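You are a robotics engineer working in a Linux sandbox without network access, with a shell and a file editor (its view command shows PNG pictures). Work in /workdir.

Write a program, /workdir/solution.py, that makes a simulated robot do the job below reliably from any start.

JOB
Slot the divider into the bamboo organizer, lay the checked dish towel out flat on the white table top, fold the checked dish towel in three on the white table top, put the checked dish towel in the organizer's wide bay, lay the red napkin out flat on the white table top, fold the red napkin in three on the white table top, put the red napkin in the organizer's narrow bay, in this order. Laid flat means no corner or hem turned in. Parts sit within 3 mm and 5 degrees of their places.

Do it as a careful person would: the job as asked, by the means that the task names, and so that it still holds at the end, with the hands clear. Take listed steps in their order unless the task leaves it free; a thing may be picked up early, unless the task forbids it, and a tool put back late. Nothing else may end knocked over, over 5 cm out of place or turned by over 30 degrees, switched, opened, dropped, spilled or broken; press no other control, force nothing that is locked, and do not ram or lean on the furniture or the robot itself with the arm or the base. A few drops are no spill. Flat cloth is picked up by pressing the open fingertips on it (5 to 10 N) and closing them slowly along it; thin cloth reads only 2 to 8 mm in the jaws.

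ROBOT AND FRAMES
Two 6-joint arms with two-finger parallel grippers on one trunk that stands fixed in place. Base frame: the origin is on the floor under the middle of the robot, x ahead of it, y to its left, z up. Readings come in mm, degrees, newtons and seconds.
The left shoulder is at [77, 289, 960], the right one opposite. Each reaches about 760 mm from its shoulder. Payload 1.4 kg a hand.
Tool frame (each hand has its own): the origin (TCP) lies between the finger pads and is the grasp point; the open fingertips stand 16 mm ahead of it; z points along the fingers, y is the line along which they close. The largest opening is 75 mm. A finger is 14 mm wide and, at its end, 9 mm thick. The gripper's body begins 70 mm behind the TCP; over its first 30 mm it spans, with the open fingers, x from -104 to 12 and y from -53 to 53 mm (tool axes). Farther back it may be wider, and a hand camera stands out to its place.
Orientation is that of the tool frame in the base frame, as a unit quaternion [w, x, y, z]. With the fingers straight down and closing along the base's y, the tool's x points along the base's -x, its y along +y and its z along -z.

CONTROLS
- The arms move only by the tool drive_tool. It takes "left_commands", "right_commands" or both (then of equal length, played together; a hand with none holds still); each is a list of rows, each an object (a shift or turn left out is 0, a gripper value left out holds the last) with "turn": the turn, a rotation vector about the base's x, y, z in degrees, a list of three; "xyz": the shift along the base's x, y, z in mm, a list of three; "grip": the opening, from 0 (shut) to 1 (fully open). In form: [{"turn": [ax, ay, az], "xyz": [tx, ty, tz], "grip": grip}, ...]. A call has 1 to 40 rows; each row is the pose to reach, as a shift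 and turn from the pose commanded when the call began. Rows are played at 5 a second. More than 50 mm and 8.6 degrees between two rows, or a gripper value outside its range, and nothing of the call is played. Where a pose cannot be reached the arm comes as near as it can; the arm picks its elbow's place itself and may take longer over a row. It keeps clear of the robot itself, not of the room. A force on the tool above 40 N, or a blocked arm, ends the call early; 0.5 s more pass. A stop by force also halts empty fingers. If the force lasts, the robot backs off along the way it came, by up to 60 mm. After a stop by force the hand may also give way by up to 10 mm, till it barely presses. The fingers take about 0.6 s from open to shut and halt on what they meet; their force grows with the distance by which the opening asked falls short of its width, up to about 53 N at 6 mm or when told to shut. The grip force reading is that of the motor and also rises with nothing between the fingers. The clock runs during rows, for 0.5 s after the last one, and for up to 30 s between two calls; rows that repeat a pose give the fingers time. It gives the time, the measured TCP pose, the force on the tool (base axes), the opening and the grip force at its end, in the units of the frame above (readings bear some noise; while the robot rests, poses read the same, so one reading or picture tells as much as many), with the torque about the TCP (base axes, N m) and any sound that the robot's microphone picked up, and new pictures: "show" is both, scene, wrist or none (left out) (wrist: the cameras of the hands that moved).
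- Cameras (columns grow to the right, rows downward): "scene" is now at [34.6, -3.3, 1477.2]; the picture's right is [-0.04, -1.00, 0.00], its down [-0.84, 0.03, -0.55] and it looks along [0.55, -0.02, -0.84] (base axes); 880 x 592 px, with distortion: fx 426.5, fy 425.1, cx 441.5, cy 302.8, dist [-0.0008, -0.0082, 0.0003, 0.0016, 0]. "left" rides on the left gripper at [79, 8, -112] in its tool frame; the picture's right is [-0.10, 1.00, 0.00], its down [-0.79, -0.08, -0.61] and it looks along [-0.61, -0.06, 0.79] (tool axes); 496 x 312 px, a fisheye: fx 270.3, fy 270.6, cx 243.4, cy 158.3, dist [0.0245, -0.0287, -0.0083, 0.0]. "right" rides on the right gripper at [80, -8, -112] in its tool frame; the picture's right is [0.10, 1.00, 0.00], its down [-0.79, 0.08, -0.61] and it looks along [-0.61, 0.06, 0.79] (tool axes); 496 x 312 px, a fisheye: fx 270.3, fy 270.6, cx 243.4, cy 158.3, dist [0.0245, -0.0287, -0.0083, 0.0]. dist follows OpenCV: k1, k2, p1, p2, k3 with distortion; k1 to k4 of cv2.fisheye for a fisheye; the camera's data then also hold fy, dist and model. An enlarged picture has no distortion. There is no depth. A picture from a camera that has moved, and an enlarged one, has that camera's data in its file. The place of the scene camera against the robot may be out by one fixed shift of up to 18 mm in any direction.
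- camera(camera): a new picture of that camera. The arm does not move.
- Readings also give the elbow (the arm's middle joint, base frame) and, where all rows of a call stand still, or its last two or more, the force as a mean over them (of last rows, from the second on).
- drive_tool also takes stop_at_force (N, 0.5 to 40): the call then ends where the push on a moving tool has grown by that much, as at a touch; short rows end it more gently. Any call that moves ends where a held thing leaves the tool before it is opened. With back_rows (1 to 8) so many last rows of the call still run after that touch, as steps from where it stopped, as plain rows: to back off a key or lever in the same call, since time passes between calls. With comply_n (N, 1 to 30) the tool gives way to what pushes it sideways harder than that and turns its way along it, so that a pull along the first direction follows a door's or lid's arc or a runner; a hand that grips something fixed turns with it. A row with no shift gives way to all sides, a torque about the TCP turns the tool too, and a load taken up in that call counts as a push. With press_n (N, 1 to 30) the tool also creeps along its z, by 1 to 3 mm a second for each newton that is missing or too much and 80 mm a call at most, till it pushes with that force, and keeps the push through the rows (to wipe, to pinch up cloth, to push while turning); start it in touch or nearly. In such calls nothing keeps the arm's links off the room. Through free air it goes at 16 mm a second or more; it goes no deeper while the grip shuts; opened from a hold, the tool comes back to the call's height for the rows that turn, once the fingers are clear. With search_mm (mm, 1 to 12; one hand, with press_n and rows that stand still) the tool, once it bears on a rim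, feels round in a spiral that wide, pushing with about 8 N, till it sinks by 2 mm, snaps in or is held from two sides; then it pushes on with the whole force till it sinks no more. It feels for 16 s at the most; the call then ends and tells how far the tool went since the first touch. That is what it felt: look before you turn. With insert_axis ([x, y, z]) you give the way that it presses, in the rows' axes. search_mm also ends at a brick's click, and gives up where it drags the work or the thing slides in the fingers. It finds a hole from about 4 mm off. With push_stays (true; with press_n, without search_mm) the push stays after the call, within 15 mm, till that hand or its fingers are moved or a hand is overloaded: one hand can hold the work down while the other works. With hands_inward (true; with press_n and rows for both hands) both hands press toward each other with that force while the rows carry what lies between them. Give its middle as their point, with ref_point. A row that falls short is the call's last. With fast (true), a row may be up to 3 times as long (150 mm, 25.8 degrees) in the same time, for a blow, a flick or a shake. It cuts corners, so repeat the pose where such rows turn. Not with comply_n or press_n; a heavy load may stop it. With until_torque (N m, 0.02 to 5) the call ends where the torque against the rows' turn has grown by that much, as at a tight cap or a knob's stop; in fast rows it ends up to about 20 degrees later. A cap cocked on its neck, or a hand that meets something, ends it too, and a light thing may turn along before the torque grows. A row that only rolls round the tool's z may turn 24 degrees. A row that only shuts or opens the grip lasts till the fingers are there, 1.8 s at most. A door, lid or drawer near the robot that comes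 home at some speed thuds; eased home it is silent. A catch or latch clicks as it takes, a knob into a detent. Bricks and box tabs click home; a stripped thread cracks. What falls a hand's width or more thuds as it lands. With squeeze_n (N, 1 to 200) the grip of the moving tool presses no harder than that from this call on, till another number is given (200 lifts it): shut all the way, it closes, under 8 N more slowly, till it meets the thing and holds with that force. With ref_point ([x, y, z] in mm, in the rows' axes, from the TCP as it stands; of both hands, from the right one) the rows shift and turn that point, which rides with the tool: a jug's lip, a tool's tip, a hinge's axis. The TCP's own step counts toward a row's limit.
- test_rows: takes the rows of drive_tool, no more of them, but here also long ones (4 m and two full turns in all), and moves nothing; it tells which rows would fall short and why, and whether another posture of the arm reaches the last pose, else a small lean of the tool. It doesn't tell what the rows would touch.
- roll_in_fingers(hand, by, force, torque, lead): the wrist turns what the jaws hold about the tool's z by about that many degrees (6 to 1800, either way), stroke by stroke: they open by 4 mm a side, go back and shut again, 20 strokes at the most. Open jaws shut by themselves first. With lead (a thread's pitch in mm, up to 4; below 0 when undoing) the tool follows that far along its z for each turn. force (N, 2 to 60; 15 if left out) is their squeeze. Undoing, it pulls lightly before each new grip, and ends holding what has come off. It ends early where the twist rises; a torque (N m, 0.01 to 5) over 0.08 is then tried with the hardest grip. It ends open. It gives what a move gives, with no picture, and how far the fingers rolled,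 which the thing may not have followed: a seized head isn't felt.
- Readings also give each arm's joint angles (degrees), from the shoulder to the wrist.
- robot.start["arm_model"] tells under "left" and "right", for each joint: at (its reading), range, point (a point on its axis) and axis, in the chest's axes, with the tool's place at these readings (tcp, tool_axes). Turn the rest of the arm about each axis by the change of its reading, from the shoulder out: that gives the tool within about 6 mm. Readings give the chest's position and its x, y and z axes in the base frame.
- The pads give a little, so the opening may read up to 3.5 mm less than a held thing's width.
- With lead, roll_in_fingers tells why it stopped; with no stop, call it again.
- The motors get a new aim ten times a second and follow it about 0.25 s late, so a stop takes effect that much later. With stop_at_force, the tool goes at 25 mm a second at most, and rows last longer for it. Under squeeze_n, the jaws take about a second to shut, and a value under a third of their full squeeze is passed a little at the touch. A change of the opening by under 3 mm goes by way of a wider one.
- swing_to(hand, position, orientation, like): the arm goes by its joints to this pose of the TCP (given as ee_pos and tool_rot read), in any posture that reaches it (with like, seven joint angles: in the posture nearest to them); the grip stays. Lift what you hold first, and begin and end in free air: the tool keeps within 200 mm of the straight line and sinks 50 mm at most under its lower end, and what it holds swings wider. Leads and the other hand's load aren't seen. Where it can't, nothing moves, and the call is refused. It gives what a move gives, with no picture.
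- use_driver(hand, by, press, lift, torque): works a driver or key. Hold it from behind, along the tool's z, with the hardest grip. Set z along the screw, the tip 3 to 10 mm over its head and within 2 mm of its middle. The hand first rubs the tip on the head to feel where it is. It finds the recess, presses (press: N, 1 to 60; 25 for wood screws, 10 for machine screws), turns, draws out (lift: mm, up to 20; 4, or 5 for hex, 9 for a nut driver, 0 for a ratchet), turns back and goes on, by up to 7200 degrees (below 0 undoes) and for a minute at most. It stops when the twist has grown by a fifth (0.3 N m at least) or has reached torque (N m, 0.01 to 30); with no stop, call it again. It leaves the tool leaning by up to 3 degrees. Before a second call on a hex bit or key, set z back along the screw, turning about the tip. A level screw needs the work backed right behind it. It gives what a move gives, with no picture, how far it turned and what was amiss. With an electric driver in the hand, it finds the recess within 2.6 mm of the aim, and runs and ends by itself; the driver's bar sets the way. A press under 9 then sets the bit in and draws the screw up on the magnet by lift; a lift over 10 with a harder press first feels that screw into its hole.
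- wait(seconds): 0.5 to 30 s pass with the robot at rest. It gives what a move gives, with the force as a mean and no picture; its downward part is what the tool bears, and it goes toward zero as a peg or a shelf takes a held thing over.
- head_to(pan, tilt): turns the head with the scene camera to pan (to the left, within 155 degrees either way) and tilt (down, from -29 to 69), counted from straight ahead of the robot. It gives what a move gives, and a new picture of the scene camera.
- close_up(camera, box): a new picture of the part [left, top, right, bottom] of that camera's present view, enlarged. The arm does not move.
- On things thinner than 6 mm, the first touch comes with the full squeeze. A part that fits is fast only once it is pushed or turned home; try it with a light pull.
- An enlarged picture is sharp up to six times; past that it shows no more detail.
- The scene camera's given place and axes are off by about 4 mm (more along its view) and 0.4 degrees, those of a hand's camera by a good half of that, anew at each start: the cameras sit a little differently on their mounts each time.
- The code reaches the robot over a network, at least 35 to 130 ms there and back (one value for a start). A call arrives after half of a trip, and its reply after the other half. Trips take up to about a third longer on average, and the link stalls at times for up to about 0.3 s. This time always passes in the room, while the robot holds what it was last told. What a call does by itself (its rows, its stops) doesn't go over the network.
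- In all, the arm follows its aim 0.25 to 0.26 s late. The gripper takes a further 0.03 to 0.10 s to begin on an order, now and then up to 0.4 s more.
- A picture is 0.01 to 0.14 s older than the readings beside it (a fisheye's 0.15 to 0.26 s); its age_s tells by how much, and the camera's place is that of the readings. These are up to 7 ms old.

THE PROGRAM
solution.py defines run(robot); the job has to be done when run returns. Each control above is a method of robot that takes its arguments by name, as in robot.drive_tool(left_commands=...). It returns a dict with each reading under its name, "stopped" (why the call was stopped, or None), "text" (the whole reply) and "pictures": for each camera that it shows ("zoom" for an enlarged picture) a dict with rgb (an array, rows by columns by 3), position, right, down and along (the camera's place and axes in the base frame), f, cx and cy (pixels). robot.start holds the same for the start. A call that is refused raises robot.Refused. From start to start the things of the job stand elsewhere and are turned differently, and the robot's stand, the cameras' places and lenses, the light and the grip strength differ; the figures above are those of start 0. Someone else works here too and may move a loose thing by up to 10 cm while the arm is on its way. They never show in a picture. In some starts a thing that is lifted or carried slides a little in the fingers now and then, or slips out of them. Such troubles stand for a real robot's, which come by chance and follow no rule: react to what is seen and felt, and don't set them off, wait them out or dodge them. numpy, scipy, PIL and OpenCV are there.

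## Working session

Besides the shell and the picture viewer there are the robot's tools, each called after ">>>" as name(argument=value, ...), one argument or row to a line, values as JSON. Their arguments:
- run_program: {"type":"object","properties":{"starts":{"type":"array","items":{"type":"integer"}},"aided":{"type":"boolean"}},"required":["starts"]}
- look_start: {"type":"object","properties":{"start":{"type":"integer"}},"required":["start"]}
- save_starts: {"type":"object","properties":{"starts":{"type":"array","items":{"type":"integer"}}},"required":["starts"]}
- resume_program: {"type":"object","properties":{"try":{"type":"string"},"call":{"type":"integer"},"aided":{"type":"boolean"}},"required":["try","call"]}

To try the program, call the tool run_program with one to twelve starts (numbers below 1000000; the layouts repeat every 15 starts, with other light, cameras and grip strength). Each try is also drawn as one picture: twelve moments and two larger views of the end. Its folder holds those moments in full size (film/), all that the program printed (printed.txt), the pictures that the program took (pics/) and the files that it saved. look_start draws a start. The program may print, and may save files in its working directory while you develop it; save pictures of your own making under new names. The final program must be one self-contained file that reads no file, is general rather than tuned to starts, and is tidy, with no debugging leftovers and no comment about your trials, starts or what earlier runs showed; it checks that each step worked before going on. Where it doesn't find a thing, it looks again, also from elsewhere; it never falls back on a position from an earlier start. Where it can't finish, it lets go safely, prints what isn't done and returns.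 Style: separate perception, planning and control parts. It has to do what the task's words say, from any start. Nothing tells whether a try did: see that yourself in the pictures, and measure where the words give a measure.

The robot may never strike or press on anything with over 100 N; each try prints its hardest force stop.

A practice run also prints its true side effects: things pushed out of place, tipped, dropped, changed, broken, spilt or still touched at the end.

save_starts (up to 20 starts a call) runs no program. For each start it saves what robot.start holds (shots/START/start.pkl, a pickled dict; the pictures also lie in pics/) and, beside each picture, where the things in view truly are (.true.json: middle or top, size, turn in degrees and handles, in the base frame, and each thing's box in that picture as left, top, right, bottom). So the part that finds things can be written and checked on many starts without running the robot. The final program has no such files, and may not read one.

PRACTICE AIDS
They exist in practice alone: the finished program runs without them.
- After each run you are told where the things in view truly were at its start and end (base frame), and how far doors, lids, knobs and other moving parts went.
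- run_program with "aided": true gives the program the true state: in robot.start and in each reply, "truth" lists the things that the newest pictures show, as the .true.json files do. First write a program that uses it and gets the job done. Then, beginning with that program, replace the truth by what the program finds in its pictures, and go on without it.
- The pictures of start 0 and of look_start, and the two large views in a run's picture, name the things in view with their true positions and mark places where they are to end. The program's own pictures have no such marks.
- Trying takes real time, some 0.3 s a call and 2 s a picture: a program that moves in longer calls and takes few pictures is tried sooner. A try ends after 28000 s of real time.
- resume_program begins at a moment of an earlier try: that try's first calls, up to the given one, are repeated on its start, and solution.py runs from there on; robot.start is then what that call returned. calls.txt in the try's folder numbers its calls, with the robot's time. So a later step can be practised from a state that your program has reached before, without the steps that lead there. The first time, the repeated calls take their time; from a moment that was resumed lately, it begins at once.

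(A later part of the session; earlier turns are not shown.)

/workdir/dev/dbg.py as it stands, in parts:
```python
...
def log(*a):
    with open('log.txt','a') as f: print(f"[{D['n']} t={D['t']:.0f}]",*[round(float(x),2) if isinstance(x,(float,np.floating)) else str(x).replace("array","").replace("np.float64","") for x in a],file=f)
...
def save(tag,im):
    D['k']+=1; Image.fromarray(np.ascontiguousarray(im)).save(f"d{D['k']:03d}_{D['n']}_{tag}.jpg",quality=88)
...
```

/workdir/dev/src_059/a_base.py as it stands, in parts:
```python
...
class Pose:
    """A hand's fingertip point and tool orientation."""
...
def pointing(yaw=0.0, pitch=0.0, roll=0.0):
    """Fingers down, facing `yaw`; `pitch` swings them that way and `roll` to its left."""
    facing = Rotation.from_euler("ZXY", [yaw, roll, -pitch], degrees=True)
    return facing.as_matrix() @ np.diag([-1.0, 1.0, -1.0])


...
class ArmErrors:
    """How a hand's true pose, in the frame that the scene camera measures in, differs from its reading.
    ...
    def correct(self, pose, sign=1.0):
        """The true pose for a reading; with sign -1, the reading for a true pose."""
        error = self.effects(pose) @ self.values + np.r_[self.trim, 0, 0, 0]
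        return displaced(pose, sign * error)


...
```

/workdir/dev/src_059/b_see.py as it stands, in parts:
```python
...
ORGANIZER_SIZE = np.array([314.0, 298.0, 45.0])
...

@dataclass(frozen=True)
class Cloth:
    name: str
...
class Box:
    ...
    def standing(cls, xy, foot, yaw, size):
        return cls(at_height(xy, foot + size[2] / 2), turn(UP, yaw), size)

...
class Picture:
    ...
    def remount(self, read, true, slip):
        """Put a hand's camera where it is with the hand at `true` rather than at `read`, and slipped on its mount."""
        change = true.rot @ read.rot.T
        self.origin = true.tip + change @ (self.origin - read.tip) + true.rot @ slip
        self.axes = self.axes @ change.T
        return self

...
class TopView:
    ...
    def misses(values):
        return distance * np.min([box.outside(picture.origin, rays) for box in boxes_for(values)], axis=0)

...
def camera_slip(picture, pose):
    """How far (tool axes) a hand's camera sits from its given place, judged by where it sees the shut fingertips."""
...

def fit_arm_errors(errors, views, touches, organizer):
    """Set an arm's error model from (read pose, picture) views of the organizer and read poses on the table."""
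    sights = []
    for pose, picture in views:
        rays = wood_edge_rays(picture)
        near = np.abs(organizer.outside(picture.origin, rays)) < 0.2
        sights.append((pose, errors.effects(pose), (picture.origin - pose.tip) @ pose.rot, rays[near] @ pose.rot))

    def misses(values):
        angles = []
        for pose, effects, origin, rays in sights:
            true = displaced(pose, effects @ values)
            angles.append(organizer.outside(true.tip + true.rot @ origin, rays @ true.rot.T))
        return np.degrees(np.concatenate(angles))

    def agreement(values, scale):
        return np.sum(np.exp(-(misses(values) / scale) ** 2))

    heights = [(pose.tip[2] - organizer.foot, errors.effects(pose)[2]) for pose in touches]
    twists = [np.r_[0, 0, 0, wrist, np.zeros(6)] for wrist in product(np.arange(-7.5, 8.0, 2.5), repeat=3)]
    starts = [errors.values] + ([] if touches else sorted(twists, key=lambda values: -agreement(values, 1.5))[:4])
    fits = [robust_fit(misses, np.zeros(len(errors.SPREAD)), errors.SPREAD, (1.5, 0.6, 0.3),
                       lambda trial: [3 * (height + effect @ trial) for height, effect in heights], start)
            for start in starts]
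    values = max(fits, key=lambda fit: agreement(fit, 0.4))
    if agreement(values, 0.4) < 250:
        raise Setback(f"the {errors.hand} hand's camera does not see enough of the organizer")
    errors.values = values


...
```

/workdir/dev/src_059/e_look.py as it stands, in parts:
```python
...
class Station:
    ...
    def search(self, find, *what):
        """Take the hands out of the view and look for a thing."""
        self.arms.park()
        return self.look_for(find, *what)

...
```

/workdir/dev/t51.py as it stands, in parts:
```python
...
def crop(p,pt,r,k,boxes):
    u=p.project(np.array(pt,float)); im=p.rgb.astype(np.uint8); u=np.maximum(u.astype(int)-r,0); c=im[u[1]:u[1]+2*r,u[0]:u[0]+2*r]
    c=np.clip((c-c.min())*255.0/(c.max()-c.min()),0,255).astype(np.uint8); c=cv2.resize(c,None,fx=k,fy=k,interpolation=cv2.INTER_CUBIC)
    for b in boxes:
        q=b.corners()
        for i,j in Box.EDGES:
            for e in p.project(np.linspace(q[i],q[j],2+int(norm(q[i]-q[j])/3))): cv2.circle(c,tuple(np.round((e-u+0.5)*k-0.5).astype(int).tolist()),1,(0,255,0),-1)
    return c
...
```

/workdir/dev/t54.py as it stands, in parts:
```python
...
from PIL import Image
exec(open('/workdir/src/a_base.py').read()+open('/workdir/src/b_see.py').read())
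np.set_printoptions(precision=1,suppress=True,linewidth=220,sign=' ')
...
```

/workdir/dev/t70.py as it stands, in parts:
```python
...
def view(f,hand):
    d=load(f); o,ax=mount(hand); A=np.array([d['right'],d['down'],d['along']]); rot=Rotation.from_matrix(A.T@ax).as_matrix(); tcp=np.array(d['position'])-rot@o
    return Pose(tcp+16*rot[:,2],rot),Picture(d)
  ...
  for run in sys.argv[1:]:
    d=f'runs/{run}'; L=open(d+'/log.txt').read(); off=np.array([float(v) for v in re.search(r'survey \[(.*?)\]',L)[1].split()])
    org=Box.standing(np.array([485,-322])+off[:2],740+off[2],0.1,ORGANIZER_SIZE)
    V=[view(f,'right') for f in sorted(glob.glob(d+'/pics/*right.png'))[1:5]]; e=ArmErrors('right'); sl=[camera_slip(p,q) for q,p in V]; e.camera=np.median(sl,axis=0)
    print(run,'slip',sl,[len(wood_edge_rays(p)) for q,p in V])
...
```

View /workdir/dev/s.png

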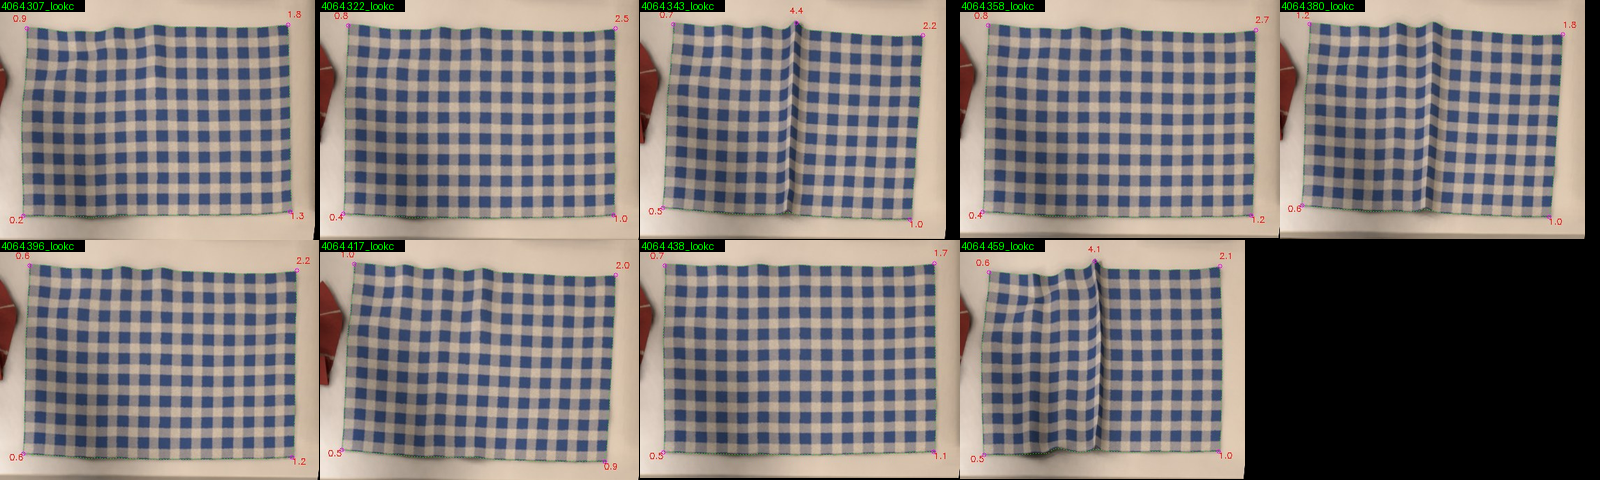

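```bash
cd /workdir; sed -n '/^\[459 /,$p' runs/063_start4064/log.txt | sed 's/  */ /g; s/| true.*//' | head -12 | cut -c1-200; sed -n '459,476p' runs/063_start4064/calls.txt | tr '\n' ';'; echo; echo hangs: $(cat runs/0{55,59,62,63}_start*/log.txt | grep -c 'edge hang True') in normal runs: $(cat runs/0{55,59,62}_start*/log.txt | grep -c 'edge hang True'); cat > dev/ps.py <<'E'
import sys,glob,json,re,numpy as np
def order(c):
    c=sorted(c); n,f=sorted(c[:2],key=lambda p:-p[1]),sorted(c[2:],key=lambda p:-p[1]); return np.array([n[0],f[0],n[1],f[1]])
rows=[]
for d in sorted(glob.glob(f'/workdir/runs/{sys.argv[1]}_start*')):
    T=None
    for l in open(d+'/log.txt'):
        if '] T {' in l: T=json.loads(l.split('] T ')[1])
        m=re.search(r'\[(\d+) .*\] C (.) (.) (\{.*)',l)
        if m and T:
            if m[3]=='F': F=json.loads(m[4])
            if m[3]=='P':
                P=json.loads(m[4]); g=(order(P['c'])-order(F['c']))[:,1]; f=order(F['c'])
                rows.append((T['k'],T['w'],T['off'],f"{d[-4:]}:{m[1]} {T['k']} w{T['w']:.0f} off{T['off']:4d} ins{T['ins']} p{int(T['pitch'][0])}/{int(T['pitch'][1])} near L{-g[0]:3d} R{g[2]:3d} ({f[0,1]-P['tips'][1][1]}) far L{-g[1]:3d} R{g[3]:3d} ({f[1,1]-P['tips'][0][1]}) op {P['open'][1]:.1f} {P['open'][0]:.1f} top {P['top']:.0f}")); T=None
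for r in sorted(rows): print(r[3])
E
python3 dev/ps.py 063
```

```text
[459 t=713] look che cover 0.93 c [458.2 75.9] [267.4 349.5] yaw 0.32 slack 42.94 fold 220.19 
[459 t=713] edge hang True
[459 t=713] slide {'left': (([536. , 221.1]), ([537.6, 228.5])), 'right': (([537.3, -72.4]), ([ 537.3, -106.9]))}
[465 t=723] match left [-11. 2.] 0.94 z 0.3 off [10. -1.7]
[466 t=723] match right [1. 4.] 0.98 z -3.44 off [-1.6 -4.4]
[474 t=740] SETBACK the checked dish towel is not in view
[476 t=742] SETBACK the checked dish towel is not in view
[478 t=744] SETBACK the checked dish towel is not in view
[480 t=745] SETBACK the checked dish towel is not in view
[482 t=746] SETBACK the checked dish towel is not in view
[484 t=748] SETBACK the checked dish towel is not in view
[486 t=750] SETBACK the checked dish towel is not in view
459 713.3 s close_up;460 717.7 s drive_tool;461 719.1 s drive_tool;462 720.4 s drive_tool;463 721.8 s drive_tool;464 723.2 s wait;465 723.3 s camera;466 723.4 s camera;467 724.6 s drive_tool;468 725.8 s drive_tool;469 727.2 s drive_tool;470 728.5 s drive_tool;471 735.4 s drive_tool;472 736.5 s drive_tool;473 740.2 s drive_tool;474 740.3 s camera;475 741.7 s head_to;476 741.8 s camera;
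hangs: 151 in normal runs: 62
4057:228 c w40 off -11 ins[24, 18] p26/26 near L 22 R 24 (137) far L 17 R 11 (127) op 1.7 2.3 top 20
4063:285 c w40 off -11 ins[24, 18] p32/32 near L 11 R  1 (134) far L 23 R 14 (134) op 0.0 2.3 top 17
4057:476 c w40 off -10 ins[16, 10] p20/26 near L 33 R 22 (134) far L 21 R 13 (128) op 1.7 2.3 top 19
4057:513 c w40 off  -9 ins[24, 10] p26/38 near L  7 R 22 (135) far L 27 R 11 (128) op 1.8 2.3 top 21
4061:377 c w40 off  -9 ins[24, 10] p26/38 near L 25 R 21 (137) far L 20 R 16 (132) op 1.7 2.4 top 20
4057:265 c w40 off  -8 ins[16, 10] p20/20 near L 22 R 25 (134) far L 19 R 10 (126) op 1.6 2.3 top 21
4063:453 c w40 off  -6 ins[16, 18] p20/20 near L 15 R 36 (131) far L 17 R 16 (126) op 1.7 2.6 top 23
4064:371 c w40 off  -5 ins[16, 10] p26/32 near L 14 R 28 (128) far L 21 R 14 (131) op 2.6 2.1 top 20
4057:550 c w40 off  -4 ins[16, 18] p26/38 near L 18 R 24 (130) far L 15 R 18 (121) op 2.1 2.2 top 21
4052:250 c w40 off  -2 ins[24, 18] p32/26 near L  9 R  8 (127) far L 51 R  6 (123) op 0.0 1.7 top 19
4064:281 c w40 off   0 ins[16, 18] p26/26 near L  8 R 12 (125) far L 47 R 52 (122) op 0.0 2.2 top 27
4052:546 c w40 off   1 ins[16, 18] p26/38 near L  6 R 44 (124) far L 17 R 25 (122) op 7.9 1.9 top 20
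4063:482 c w40 off   1 ins[16, 10] p20/20 near L 16 R 34 (129) far L 11 R 34 (117) op 2.1 1.7 top 18
4052:438 c w40 off   2 ins[16, 18] p32/26 near L 32 R 22 (121) far L 16 R  8 (122) op 2.0 2.2 top 16
4057:323 c w40 off   5 ins[16, 10] p20/32 near L  5 R 10 (124) far L 34 R 11 (112) op 0.0 2.0 top 17
4057:286 c w40 off   8 ins[16, 18] p26/32 near L 29 R 18 (113) far L 19 R  5 (108) op 1.4 2.2 top 20
4063:223 c w48 off -15 ins[16, 10] p20/20 near L 34 R 20 (141) far L 20 R 16 (133) op 2.3 2.6 top 19
4061:209 c w48 off -10 ins[24, 18] p26/38 near L 22 R 21 (140) far L 26 R 16 (133) op 2.1 2.5 top 20
4063:383 c w48 off -10 ins[24, 10] p26/32 near L 19 R 22 (136) far L 20 R 21 (133) op 2.3 2.2 top 21
4063:137 c w48 off  -9 ins[24, 10] p26/32 near L 14 R 28 (132) far L 23 R 16 (135) op 2.6 2.6 top 20
4052:511 c w48 off  -6 ins[16, 10] p26/26 near L 15 R 31 (131) far L 21 R 13 (129) op 2.3 2.2 top 20
4063:170 c w48 off  -2 ins[16, 10] p26/32 near L 12 R 32 (128) far L 14 R 20 (124) op 2.3 2.5 top 20
4064:178 c w48 off  -1 ins[24, 10] p32/26 near L 14 R 32 (128) far L 13 R 21 (124) op 2.5 2.5 top 19
4057:439 c w48 off   0 ins[24, 10] p26/32 near L 16 R 27 (125) far L 28 R 18 (120) op 2.7 2.3 top 19
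4061:477 c w48 off   1 ins[24, 18] p32/38 near L 44 R 27 (124) far L 12 R 36 (126) op 2.8 2.4 top 17
4061:409 c w48 off   2 ins[24, 10] p32/20 near L 17 R 26 (127) far L 13 R 23 (121) op 2.5 2.3 top 20
4064:451 c w48 off   2 ins[16, 18] p26/20 near L 40 R 38 (124) far L 42 R 37 (122) op 3.0 2.6 top 22
4052:388 c w48 off   5 ins[24, 18] p26/20 near L 20 R 10 (120) far L 21 R 12 (114) op 0.0 2.2 top 21
4064:215 c w48 off   5 ins[24, 18] p32/20 near L -5 R 17 (119) far L 23 R 30 (122) op 0.1 2.1 top 23
4052:177 c w48 off   8 ins[16, 18] p26/32 near L 18 R 28 (116) far L 22 R 14 (115) op 2.0 2.0 top 20
4061:277 c w56 off -16 ins[16, 18] p26/32 near L 35 R 32 (144) far L 24 R 10 (137) op 2.7 2.3 top 22
4052:337 c w56 off -13 ins[16, 10] p32/26 near L 24 R 30 (141) far L 36 R 61 (134) op 2.5 2.5 top 24
4052:474 c w56 off -10 ins[24, 18] p32/32 near L 16 R 34 (134) far L 26 R 14 (136) op 2.4 2.4 top 21
4061:441 c w56 off -10 ins[16, 10] p20/26 near L 23 R 24 (137) far L 22 R 17 (132) op 2.8 2.6 top 20
4063:541 c w56 off -10 ins[24, 18] p38/32 near L 23 R 21 (142) far L 20 R 16 (129) op 2.7 2.6 top 20
4052:286 c w56 off  -9 ins[16, 10] p26/38 near L 16 R 32 (133) far L 41 R 49 (130) op 2.7 3.3 top 26
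4064:335 c w56 off  -9 ins[24, 10] p32/20 near L 16 R 35 (131) far L 22 R 19 (130) op 3.0 2.6 top 21
4064:409 c w56 off  -7 ins[24, 18] p26/32 near L 17 R 31 (131) far L 22 R 16 (130) op 3.1 2.8 top 21
4057:172 c w56 off  -6 ins[24, 10] p32/20 near L 21 R 27 (133) far L 14 R 17 (123) op 2.6 2.8 top 22
4061:172 c w56 off  -4 ins[24, 10] p38/26 near L 20 R 28 (133) far L 16 R 17 (126) op 3.0 3.0 top 21
4063:252 c w56 off  -4 ins[16, 18] p26/32 near L 21 R 27 (136) far L 15 R 16 (124) op 2.9 2.7 top 20
4064:142 c w56 off  -2 ins[16, 18] p26/20 near L 12 R 35 (126) far L 17 R 23 (129) op 2.7 2.7 top 20
4057:140 c w56 off  -1 ins[24, 10] p20/20 near L 17 R 31 (127) far L 29 R  9 (121) op 3.0 2.7 top 21
4057:193 c w56 off   0 ins[24, 18] p38/26 near L 11 R 26 (122) far L 13 R 20 (118) op 2.8 2.0 top 20
4061:309 c w56 off   0 ins[16, 10] p26/26 near L 15 R 30 (128) far L 17 R 18 (123) op 3.1 2.5 top 20
4063:318 c w56 off   0 ins[16, 18] p32/20 near L 32 R 40 (124) far L 11 R 23 (120) op 2.3 2.7 top 21
4052:141 c w56 off   1 ins[16, 10] p20/26 near L 42 R 33 (126) far L 12 R 21 (123) op 3.0 2.9 top 20
4061:245 c w56 off   3 ins[16, 18] p26/38 near L 15 R 31 (128) far L 15 R 20 (123) op 2.6 1.8 top 20
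4061:547 c w56 off   3 ins[24, 18] p26/26 near L 27 R 34 (120) far L 28 R 24 (121) op 2.5 3.1 top 23
4052:213 c w56 off   4 ins[16, 10] p20/32 near L 25 R 24 (121) far L 27 R 11 (120) op 2.6 2.2 top 20
4063:191 c w56 off   4 ins[24, 10] p32/20 near L 22 R 19 (119) far L 14 R 28 (121) op 2.4 2.9 top 18
4063:420 c w56 off   4 ins[24, 10] p26/20 near L 22 R 26 (122) far L 25 R 22 (117) op 2.7 2.8 top 21
4057:406 c w56 off   5 ins[24, 10] p32/26 near L 35 R 41 (123) far L 24 R 13 (112) op 3.3 3.0 top 20
4061:341 c w56 off   5 ins[16, 10] p20/26 near L 39 R 32 (123) far L 24 R 16 (119) op 2.6 2.8 top 20
4063:350 c w56 off   6 ins[24, 18] p26/20 near L 23 R 33 (119) far L 13 R 36 (118) op 2.5 2.2 top 22
4061:514 c w56 off   7 ins[24, 10] p38/32 near L 24 R 23 (119) far L 27 R 15 (117) op 2.6 2.8 top 20
4076:493 r w40 off  -7 ins[16, 18] p38/32 near L 29 R 17 (79) far L 32 R 12 (89) op 1.6 8.8 top 20
4078:396 r w40 off  -5 ins[16, 18] p32/20 near L 31 R 20 (81) far L 38 R 20 (79) op 1.8 1.6 top 19
4076:307 r w40 off  -3 ins[24, 10] p38/20 near L 36 R 23 (78) far L 20 R 26 (77) op 8.2 2.1 top 21
4078:293 r w40 off  -2 ins[16, 10] p32/26 near L 28 R 23 (77) far L 17 R 21 (75) op 1.6 1.7 top 20
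4079:573 r w40 off  -2 ins[16, 10] p32/20 near L  9 R  6 (87) far L 27 R 18 (77) op 0.2 1.9 top 14
4066:307 r w40 off   1 ins[24, 10] p38/20 near L 36 R 17 (78) far L 19 R 19 (75) op 1.7 1.9 top 20
4072:478 r w40 off   1 ins[16, 18] p32/14 near L  8 R 51 (78) far L 37 R 17 (74) op 1.8 1.8 top 20
4076:526 r w40 off   2 ins[16, 10] p26/20 near L 18 R 27 (71) far L 19 R 32 (76) op 1.6 1.8 top 24
4066:529 r w40 off   4 ins[16, 10] p32/20 near L 18 R 24 (78) far L 18 R 21 (77) op 1.5 1.8 top 22
4076:270 r w40 off   8 ins[16, 18] p38/26 near L 10 R 43 (69) far L 38 R  6 (65) op 1.7 6.5 top 22
4066:274 r w48 off  -8 ins[24, 18] p38/14 near L 44 R 37 (87) far L 18 R 30 (86) op 1.8 2.3 top 23
4079:434 r w48 off  -8 ins[16, 10] p26/14 near L 12 R 51 (94) far L  5 R -2 (86) op 7.3 0.1 top 19
4066:371 r w48 off  -5 ins[24, 10] p38/32 near L 17 R 31 (84) far L 30 R 13 (80) op 1.6 2.0 top 17
4066:500 r w48 off   3 ins[16, 10] p32/38 near L 21 R 23 (75) far L 21 R 20 (78) op 2.0 1.8 top 21
4076:405 r w48 off   4 ins[16, 18] p38/32 near L 14 R 26 (67) far L 26 R 30 (75) op 2.3 2.5 top 25
4076:456 r w48 off   4 ins[16, 10] p32/32 near L 16 R 29 (71) far L 16 R 21 (77) op 1.9 1.8 top 21
4079:325 r w48 off   9 ins[24, 18] p38/20 near L 10 R 34 (70) far L 21 R 31 (68) op 2.0 1.7 top 23
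4078:433 r w48 off  10 ins[16, 18] p38/26 near L 11 R 28 (64) far L 29 R 35 (66) op 1.2 2.0 top 19
4072:412 r w56 off  -8 ins[16, 10] p38/20 near L 19 R 27 (88) far L 19 R 31 (77) op 2.2 2.0 top 23
4078:549 r w56 off  -8 ins[16, 10] p32/14 near L 48 R 47 (82) far L 25 R 20 (84) op 2.0 2.1 top 43
4066:405 r w56 off  -7 ins[24, 10] p32/20 near L 41 R 27 (84) far L 23 R 49 (81) op 2.3 2.0 top 21
4072:516 r w56 off  -2 ins[24, 10] p38/26 near L 45 R 33 (80) far L 22 R 17 (73) op 2.1 2.3 top 22
4078:360 r w56 off   2 ins[24, 18] p38/14 near L 13 R 29 (72) far L 18 R 24 (72) op 2.3 2.1 top 24
4066:464 r w56 off   3 ins[24, 10] p38/14 near L 22 R 21 (80) far L 21 R 24 (78) op 2.1 2.0 top 22
4078:256 r w56 off   3 ins[24, 10] p38/20 near L 17 R 31 (76) far L 19 R 22 (69) op 2.4 2.1 top 22
4076:354 r w56 off  10 ins[24, 10] p38/38 near L 32 R 34 (65) far L 14 R 29 (70) op 2.2 2.0 top 21
```

```bash
cd /workdir; ls runs/063_start4064/pics | grep png | tail -50 | head -30 | tr '\n' ' '; python3 - <<'E'
import glob
from PIL import Image
fs=sorted(glob.glob('/workdir/runs/063_start4064/pics/*.png'))
n=lambda f:int(f.split('/')[-1].split('_')[0])
sel=[f for f in fs if 465<=n(f)<=476][:4]
S=Image.new('RGB',(1600,320)); x=0
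for f in sel:
    im=Image.open(f); im=im.resize((int(im.width*300/im.height*0.85),255)); S.paste(im,(x,0)); x+=im.width
S.save('/workdir/dev/s.png'); print(sel)
E
```

```text
496_zoom.png 502_left.png 503_right.png 511_scene.png 512_scene.png 513_scene.png 514_scene.png 515_scene.png 516_scene.png 517_scene.png 518_scene.png 519_scene.png 520_scene.png 521_scene.png 522_scene.png 523_scene.png 524_scene.png 525_scene.png 526_scene.png 527_scene.png 528_scene.png 529_scene.png 530_scene.png 531_scene.png 532_scene.png 533_scene.png 534_scene.png 535_scene.png 536_scene.png 537_scene.png ['/workdir/runs/063_start4064/pics/474_scene.png', '/workdir/runs/063_start4064/pics/475_zoom.png', '/workdir/runs/063_start4064/pics/476_scene.png']
```

View /workdir/dev/s.png

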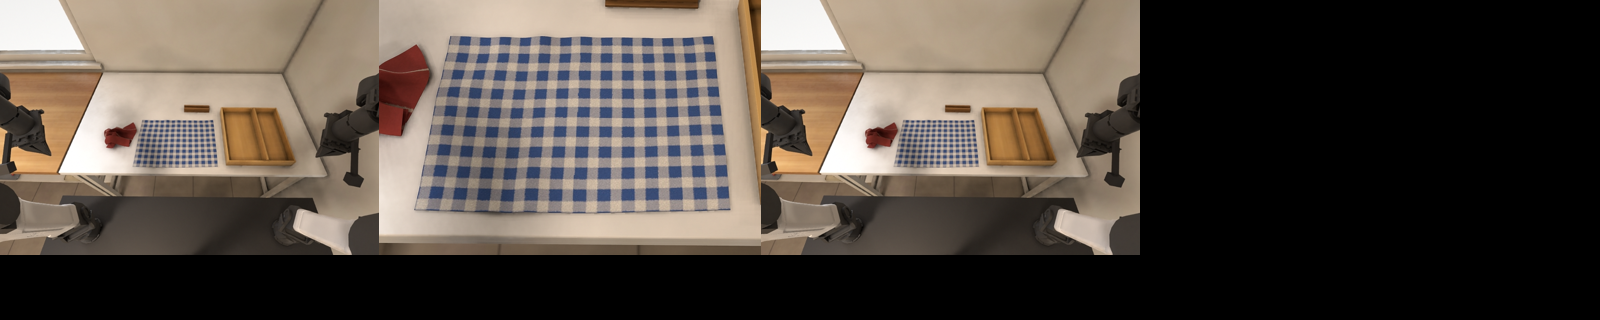

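```bash
cd /workdir; python3 - <<'E'
from PIL import Image
S=Image.new('RGB',(1500,312)); d='/workdir/runs/063_start4064/pics/'
S.paste(Image.open(d+'502_left.png').rotate(180),(0,0)); S.paste(Image.open(d+'503_right.png').rotate(180),(500,0)); S.paste(Image.open(d+'511_scene.png').crop((100,160,600,472)),(1000,0)); S.save('/workdir/dev/s.png')
E
```

```text
(no output)
```

View /workdir/dev/s.png

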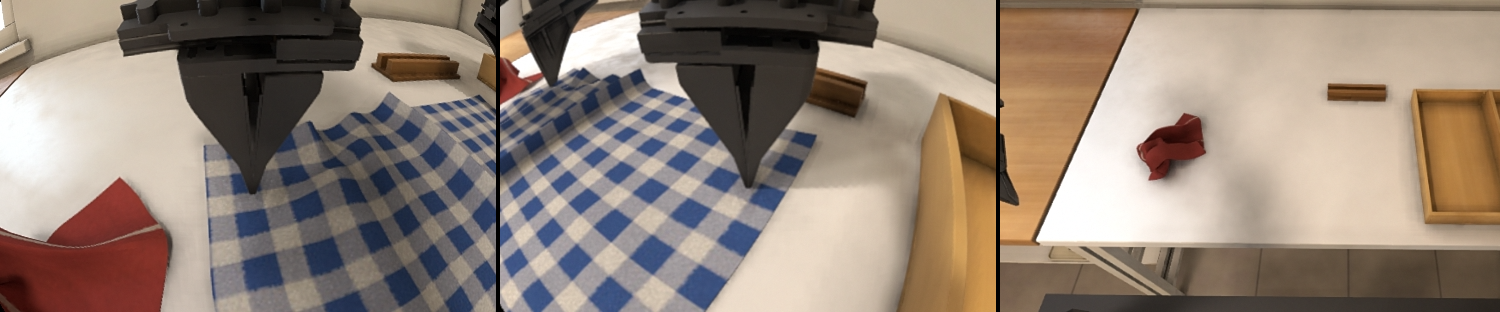

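```bash
cd /workdir; cat > dev/t71.py <<'E'
import sys; args=sys.argv[1:]; sys.argv=sys.argv[:1]
exec(open('dev/t70.py').read())
code=open('src/b_see.py').read(); code=code[code.index('def fit_arm_errors'):code.index('@dataclass\nclass Corner')].replace("    if agreement(values, 0.4) < 250:","    print('   agree',round(agreement(values,0.4)),round(agreement(values,0.8)),len(misses(values)),values)\n    if 0:"); exec(code)
for run in args:
    d=f'runs/{run}'; L=open(d+'/log.txt').read(); off=np.array([float(v) for v in re.search(r'survey \[(.*?)\]',L)[1].split()]); z=float(re.search(r"touch \{'right': \(\(.*?\), \((.*?)\)",L)[1])
    org=Box.standing(np.array([485,-322])+off[:2],740+off[2],0.1,ORGANIZER_SIZE)
    V=[view(f,'right') for f in sorted(glob.glob(d+'/pics/*right.png'))[1:5]]; e=ArmErrors('right'); e.camera=np.median([camera_slip(p,q) for q,p in V],axis=0)
    for q,p in V: p.remount(q,q,e.camera)
    print(run,z,off); fit_arm_errors(e,V,[],org)
    t=e.correct(Pose(np.array([360,-80,740+off[2]+z]),pointing(36)),-1); fit_arm_errors(e,V,[t],org)
E
python3 dev/t71.py 063_start4020 063_start4057 063_start4061 063_start4064 063_start4066 063_start4072 063_start4076; grep -h 'cal ' runs/063_start40[56]*/log.txt | cut -c1-120 | head -8
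```

```text
063_start4020 9.7 [-4.   6.8 -2.5]
   agree 517 566 691 [ -0.3  -0.   -0.   -1.5  -0.4   0.4 -12.8   9.7   8.5  -0.2   0.1  -0. ]
   agree 227 367 691 [ -0.1  -0.1  -0.2  -2.2  -1.4   0.2 -18.8  12.6  -0.3  -0.7   0.2   0. ]
063_start4057 6.1 [-1.9 -3.7  0.8]
   agree 585 653 802 [ 0.  -0.  -0.  -0.4 -0.8 -1.5 -3.6 -1.9  6.  -0.3  0.3 -0. ]
   agree 439 562 802 [ 0.5 -0.1 -0.2  0.  -1.5 -0.7 -1.9 -2.3  0.3 -0.9  0.3  0. ]
063_start4061 2.2 [ 4.  -5.9  0.3]
   agree 590 648 777 [ 0.5  0.  -0.   4.2 -0.8 -0.6 20.8 -7.1  1.7 -0.4  0.2 -0. ]
   agree 590 648 777 [ 0.6 -0.  -0.   4.3 -0.8 -0.5 21.  -7.4  0.9 -0.5  0.3 -0. ]
063_start4064 4.6 [10.8  9.1  3.8]
   agree 495 558 800 [-0.3  0.  -0.  -4.3  0.2 -0.5 -7.2  9.8 12.5 -0.3  0.3 -0. ]
   agree 454 541 800 [-0.  -0.1 -0.2 -4.1 -0.1 -0.2 -7.4  9.1  9.1 -0.9  0.4 -0. ]
063_start4066 7.7 [ 4.1 -3.9  3.4]
   agree 607 663 764 [-0.1 -0.  -0.   1.6 -0.3 -2.5  9.  -1.   9.1 -0.1  0.  -0. ]
   agree 407 533 764 [ 0.2 -0.1 -0.2  1.9 -1.2 -2.   8.8  0.5  1.8 -0.8  0.1  0. ]
063_start4072 11.0 [-8.6 -7.1 -2. ]
   agree 550 604 742 [  0.1  -0.   -0.   -0.7  -1.2  -1.2 -15.4  -2.3   8.9   0.    0.   -0. ]
   agree 294 380 742 [-0.3  0.  -0.1 -0.1 -2.9 -1.  -8.2  6.8 -1.2 -0.5  0.1  0. ]
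063_start4076 0.6 [ 5.3  4.4 -1.2]
   agree 604 685 845 [ 0.3  0.  -0.   4.3 -0.4 -0.7 25.3  3.9 -0.3 -0.6  0.2 -0. ]
   agree 599 683 845 [ 0.2  0.1  0.   4.2 -0.4 -0.8 25.1  4.3  0.6 -0.5  0.2 -0. ]
[21 t=26] cal right [  0.1  -0.1  -0.2  -3.4  -0.5   2.1 -10.5  -8.6  12.6  -1.2   0.4  -0. ]
[45 t=54] cal left [ -1.    0.5   0.1   2.7   3.2   5.8  12.6 -15.3  12.4   0.3  -0.3  -0.1]
[21 t=26] cal right [ 0.2 -0.1 -0.2  0.4 -1.3 -0.5  2.6 -0.1  0.7 -0.9  0.4  0. ]
[45 t=55] cal left [-0.2  0.2  0.   0.8 -1.5 -0.7  7.9  2.7  1.7  0.3  0.  -0.2]
[21 t=26] cal right [ 0.4 -0.1 -0.1  4.6 -0.8 -0.4 23.7 -5.6 -0.1 -0.8  0.5 -0. ]
[45 t=54] cal left [ 0.6  0.4  0.   4.  -1.5  0.8 20.1 -1.6  0.6  0.3 -0.1 -0.1]
[21 t=25] cal right [-0.1 -0.1 -0.2 -1.   0.9  4.2  3.5 -1.4  7.9 -0.9  0.5  0. ]
[44 t=52] cal left [-0.3  0.2  0.   0.1  0.4  0.1 10.3  6.4  8.8  0.3  0.  -0.2]
```

```bash
cd /workdir; ls; ls dev; wc -l src/*.py; cat dev/mk.sh dev/fin.sh; df -h . | tail -1
```

```text
__pycache__
dev
pics
runs
shots
solution.py
src
src_old1
start0
al_1.pkl
al_26.pkl
al_28.pkl
al_3.pkl
al_48.pkl
al_7.pkl
an1.py
an2.py
an3.py
cal.pkl
cal.py
cal2.py
cal3.py
cal4.py
cal5.py
cal6.py
cal7.py
cl.py
cs.py
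ctl.py
dbg.py
divreach.py
e1.py
e2.py
e3.py
e4.py
e5.py
e6.py
e7.py
ed.py
ends.py
ends2.py
err_0_left.pkl
err_0_right.pkl
err_14_left.pkl
err_14_right.pkl
err_6_left.pkl
err_6_right.pkl
fin.sh
fl.py
hp.py
kin.py
lg.sh
lib.py
m0.png
m1.png
m1.py
m2.png
m2.py
m3.py
m4.py
m5.py
m6.py
m7.py
mk.sh
mock.py
off.py
pl.py
pp.py
ps.py
queue.txt
s.png
s1.png
s2.png
sh.py
sheet.py
show.sh
src_040
src_045
src_048
src_052
src_055
src_059
stw.py
t1.py
t10.py
t11.py
t12.py
t13.py
t14.py
t2.py
t20.py
t21.py
t22.py
t3.py
t30.py
t31.py
t32.py
t33.py
t34.py
t35.py
t36.py
t37.py
t38.py
t39.py
t4.py
t40.py
t41.py
t42.py
t43.py
t44.py
t45.py
t46.py
t47.py
t5.py
t50.py
t51.py
t53.py
t54.py
t6.py
t60.py
t61.py
t62.py
t63.py
t7.py
t70.py
t71.py
t8.py
t9.py
x1.py
x10.py
x11.py
x12.py
x2.py
x3.py
x4.py
x5.py
x6.py
x7.py
x8.py
x9.py
y1.py
y10.py
y11.py
y12.py
y13.py
y14.py
y15.py
y16.py
y17.py
y2.py
y3.py
y4.py
y5.py
y6.py
y7.py
y8.py
y9.py
zc.py
  233 src/a_base.py
  549 src/b_see.py
  345 src/c_plan.py
  250 src/d_ctl.py
  200 src/e_look.py
   21 src/e_retry.py
  152 src/f_div.py
  203 src/g_cloth.py
   19 src/h_run.py
 1972 total
#!/bin/bash
# solution.py = src parts + the given dev files
cd /workdir; cat src/[a-z]_*.py > solution.py; for f in "$@"; do cat dev/$f >> solution.py; done; python3 -m py_compile solution.py && date
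#!/bin/bash
# final build: the sources without the dev lines
cd /workdir; cat src/[a-z]_*.py | grep -v '# dev$' > solution.py; python3 -m py_compile solution.py && (python3 -m pyflakes solution.py 2>/dev/null; grep -n 'log(\|D\[\|snap(\|keep(\|truth' solution.py; wc -l solution.py; date)
/dev/vda        252G  6.3G   75G   8% /
```

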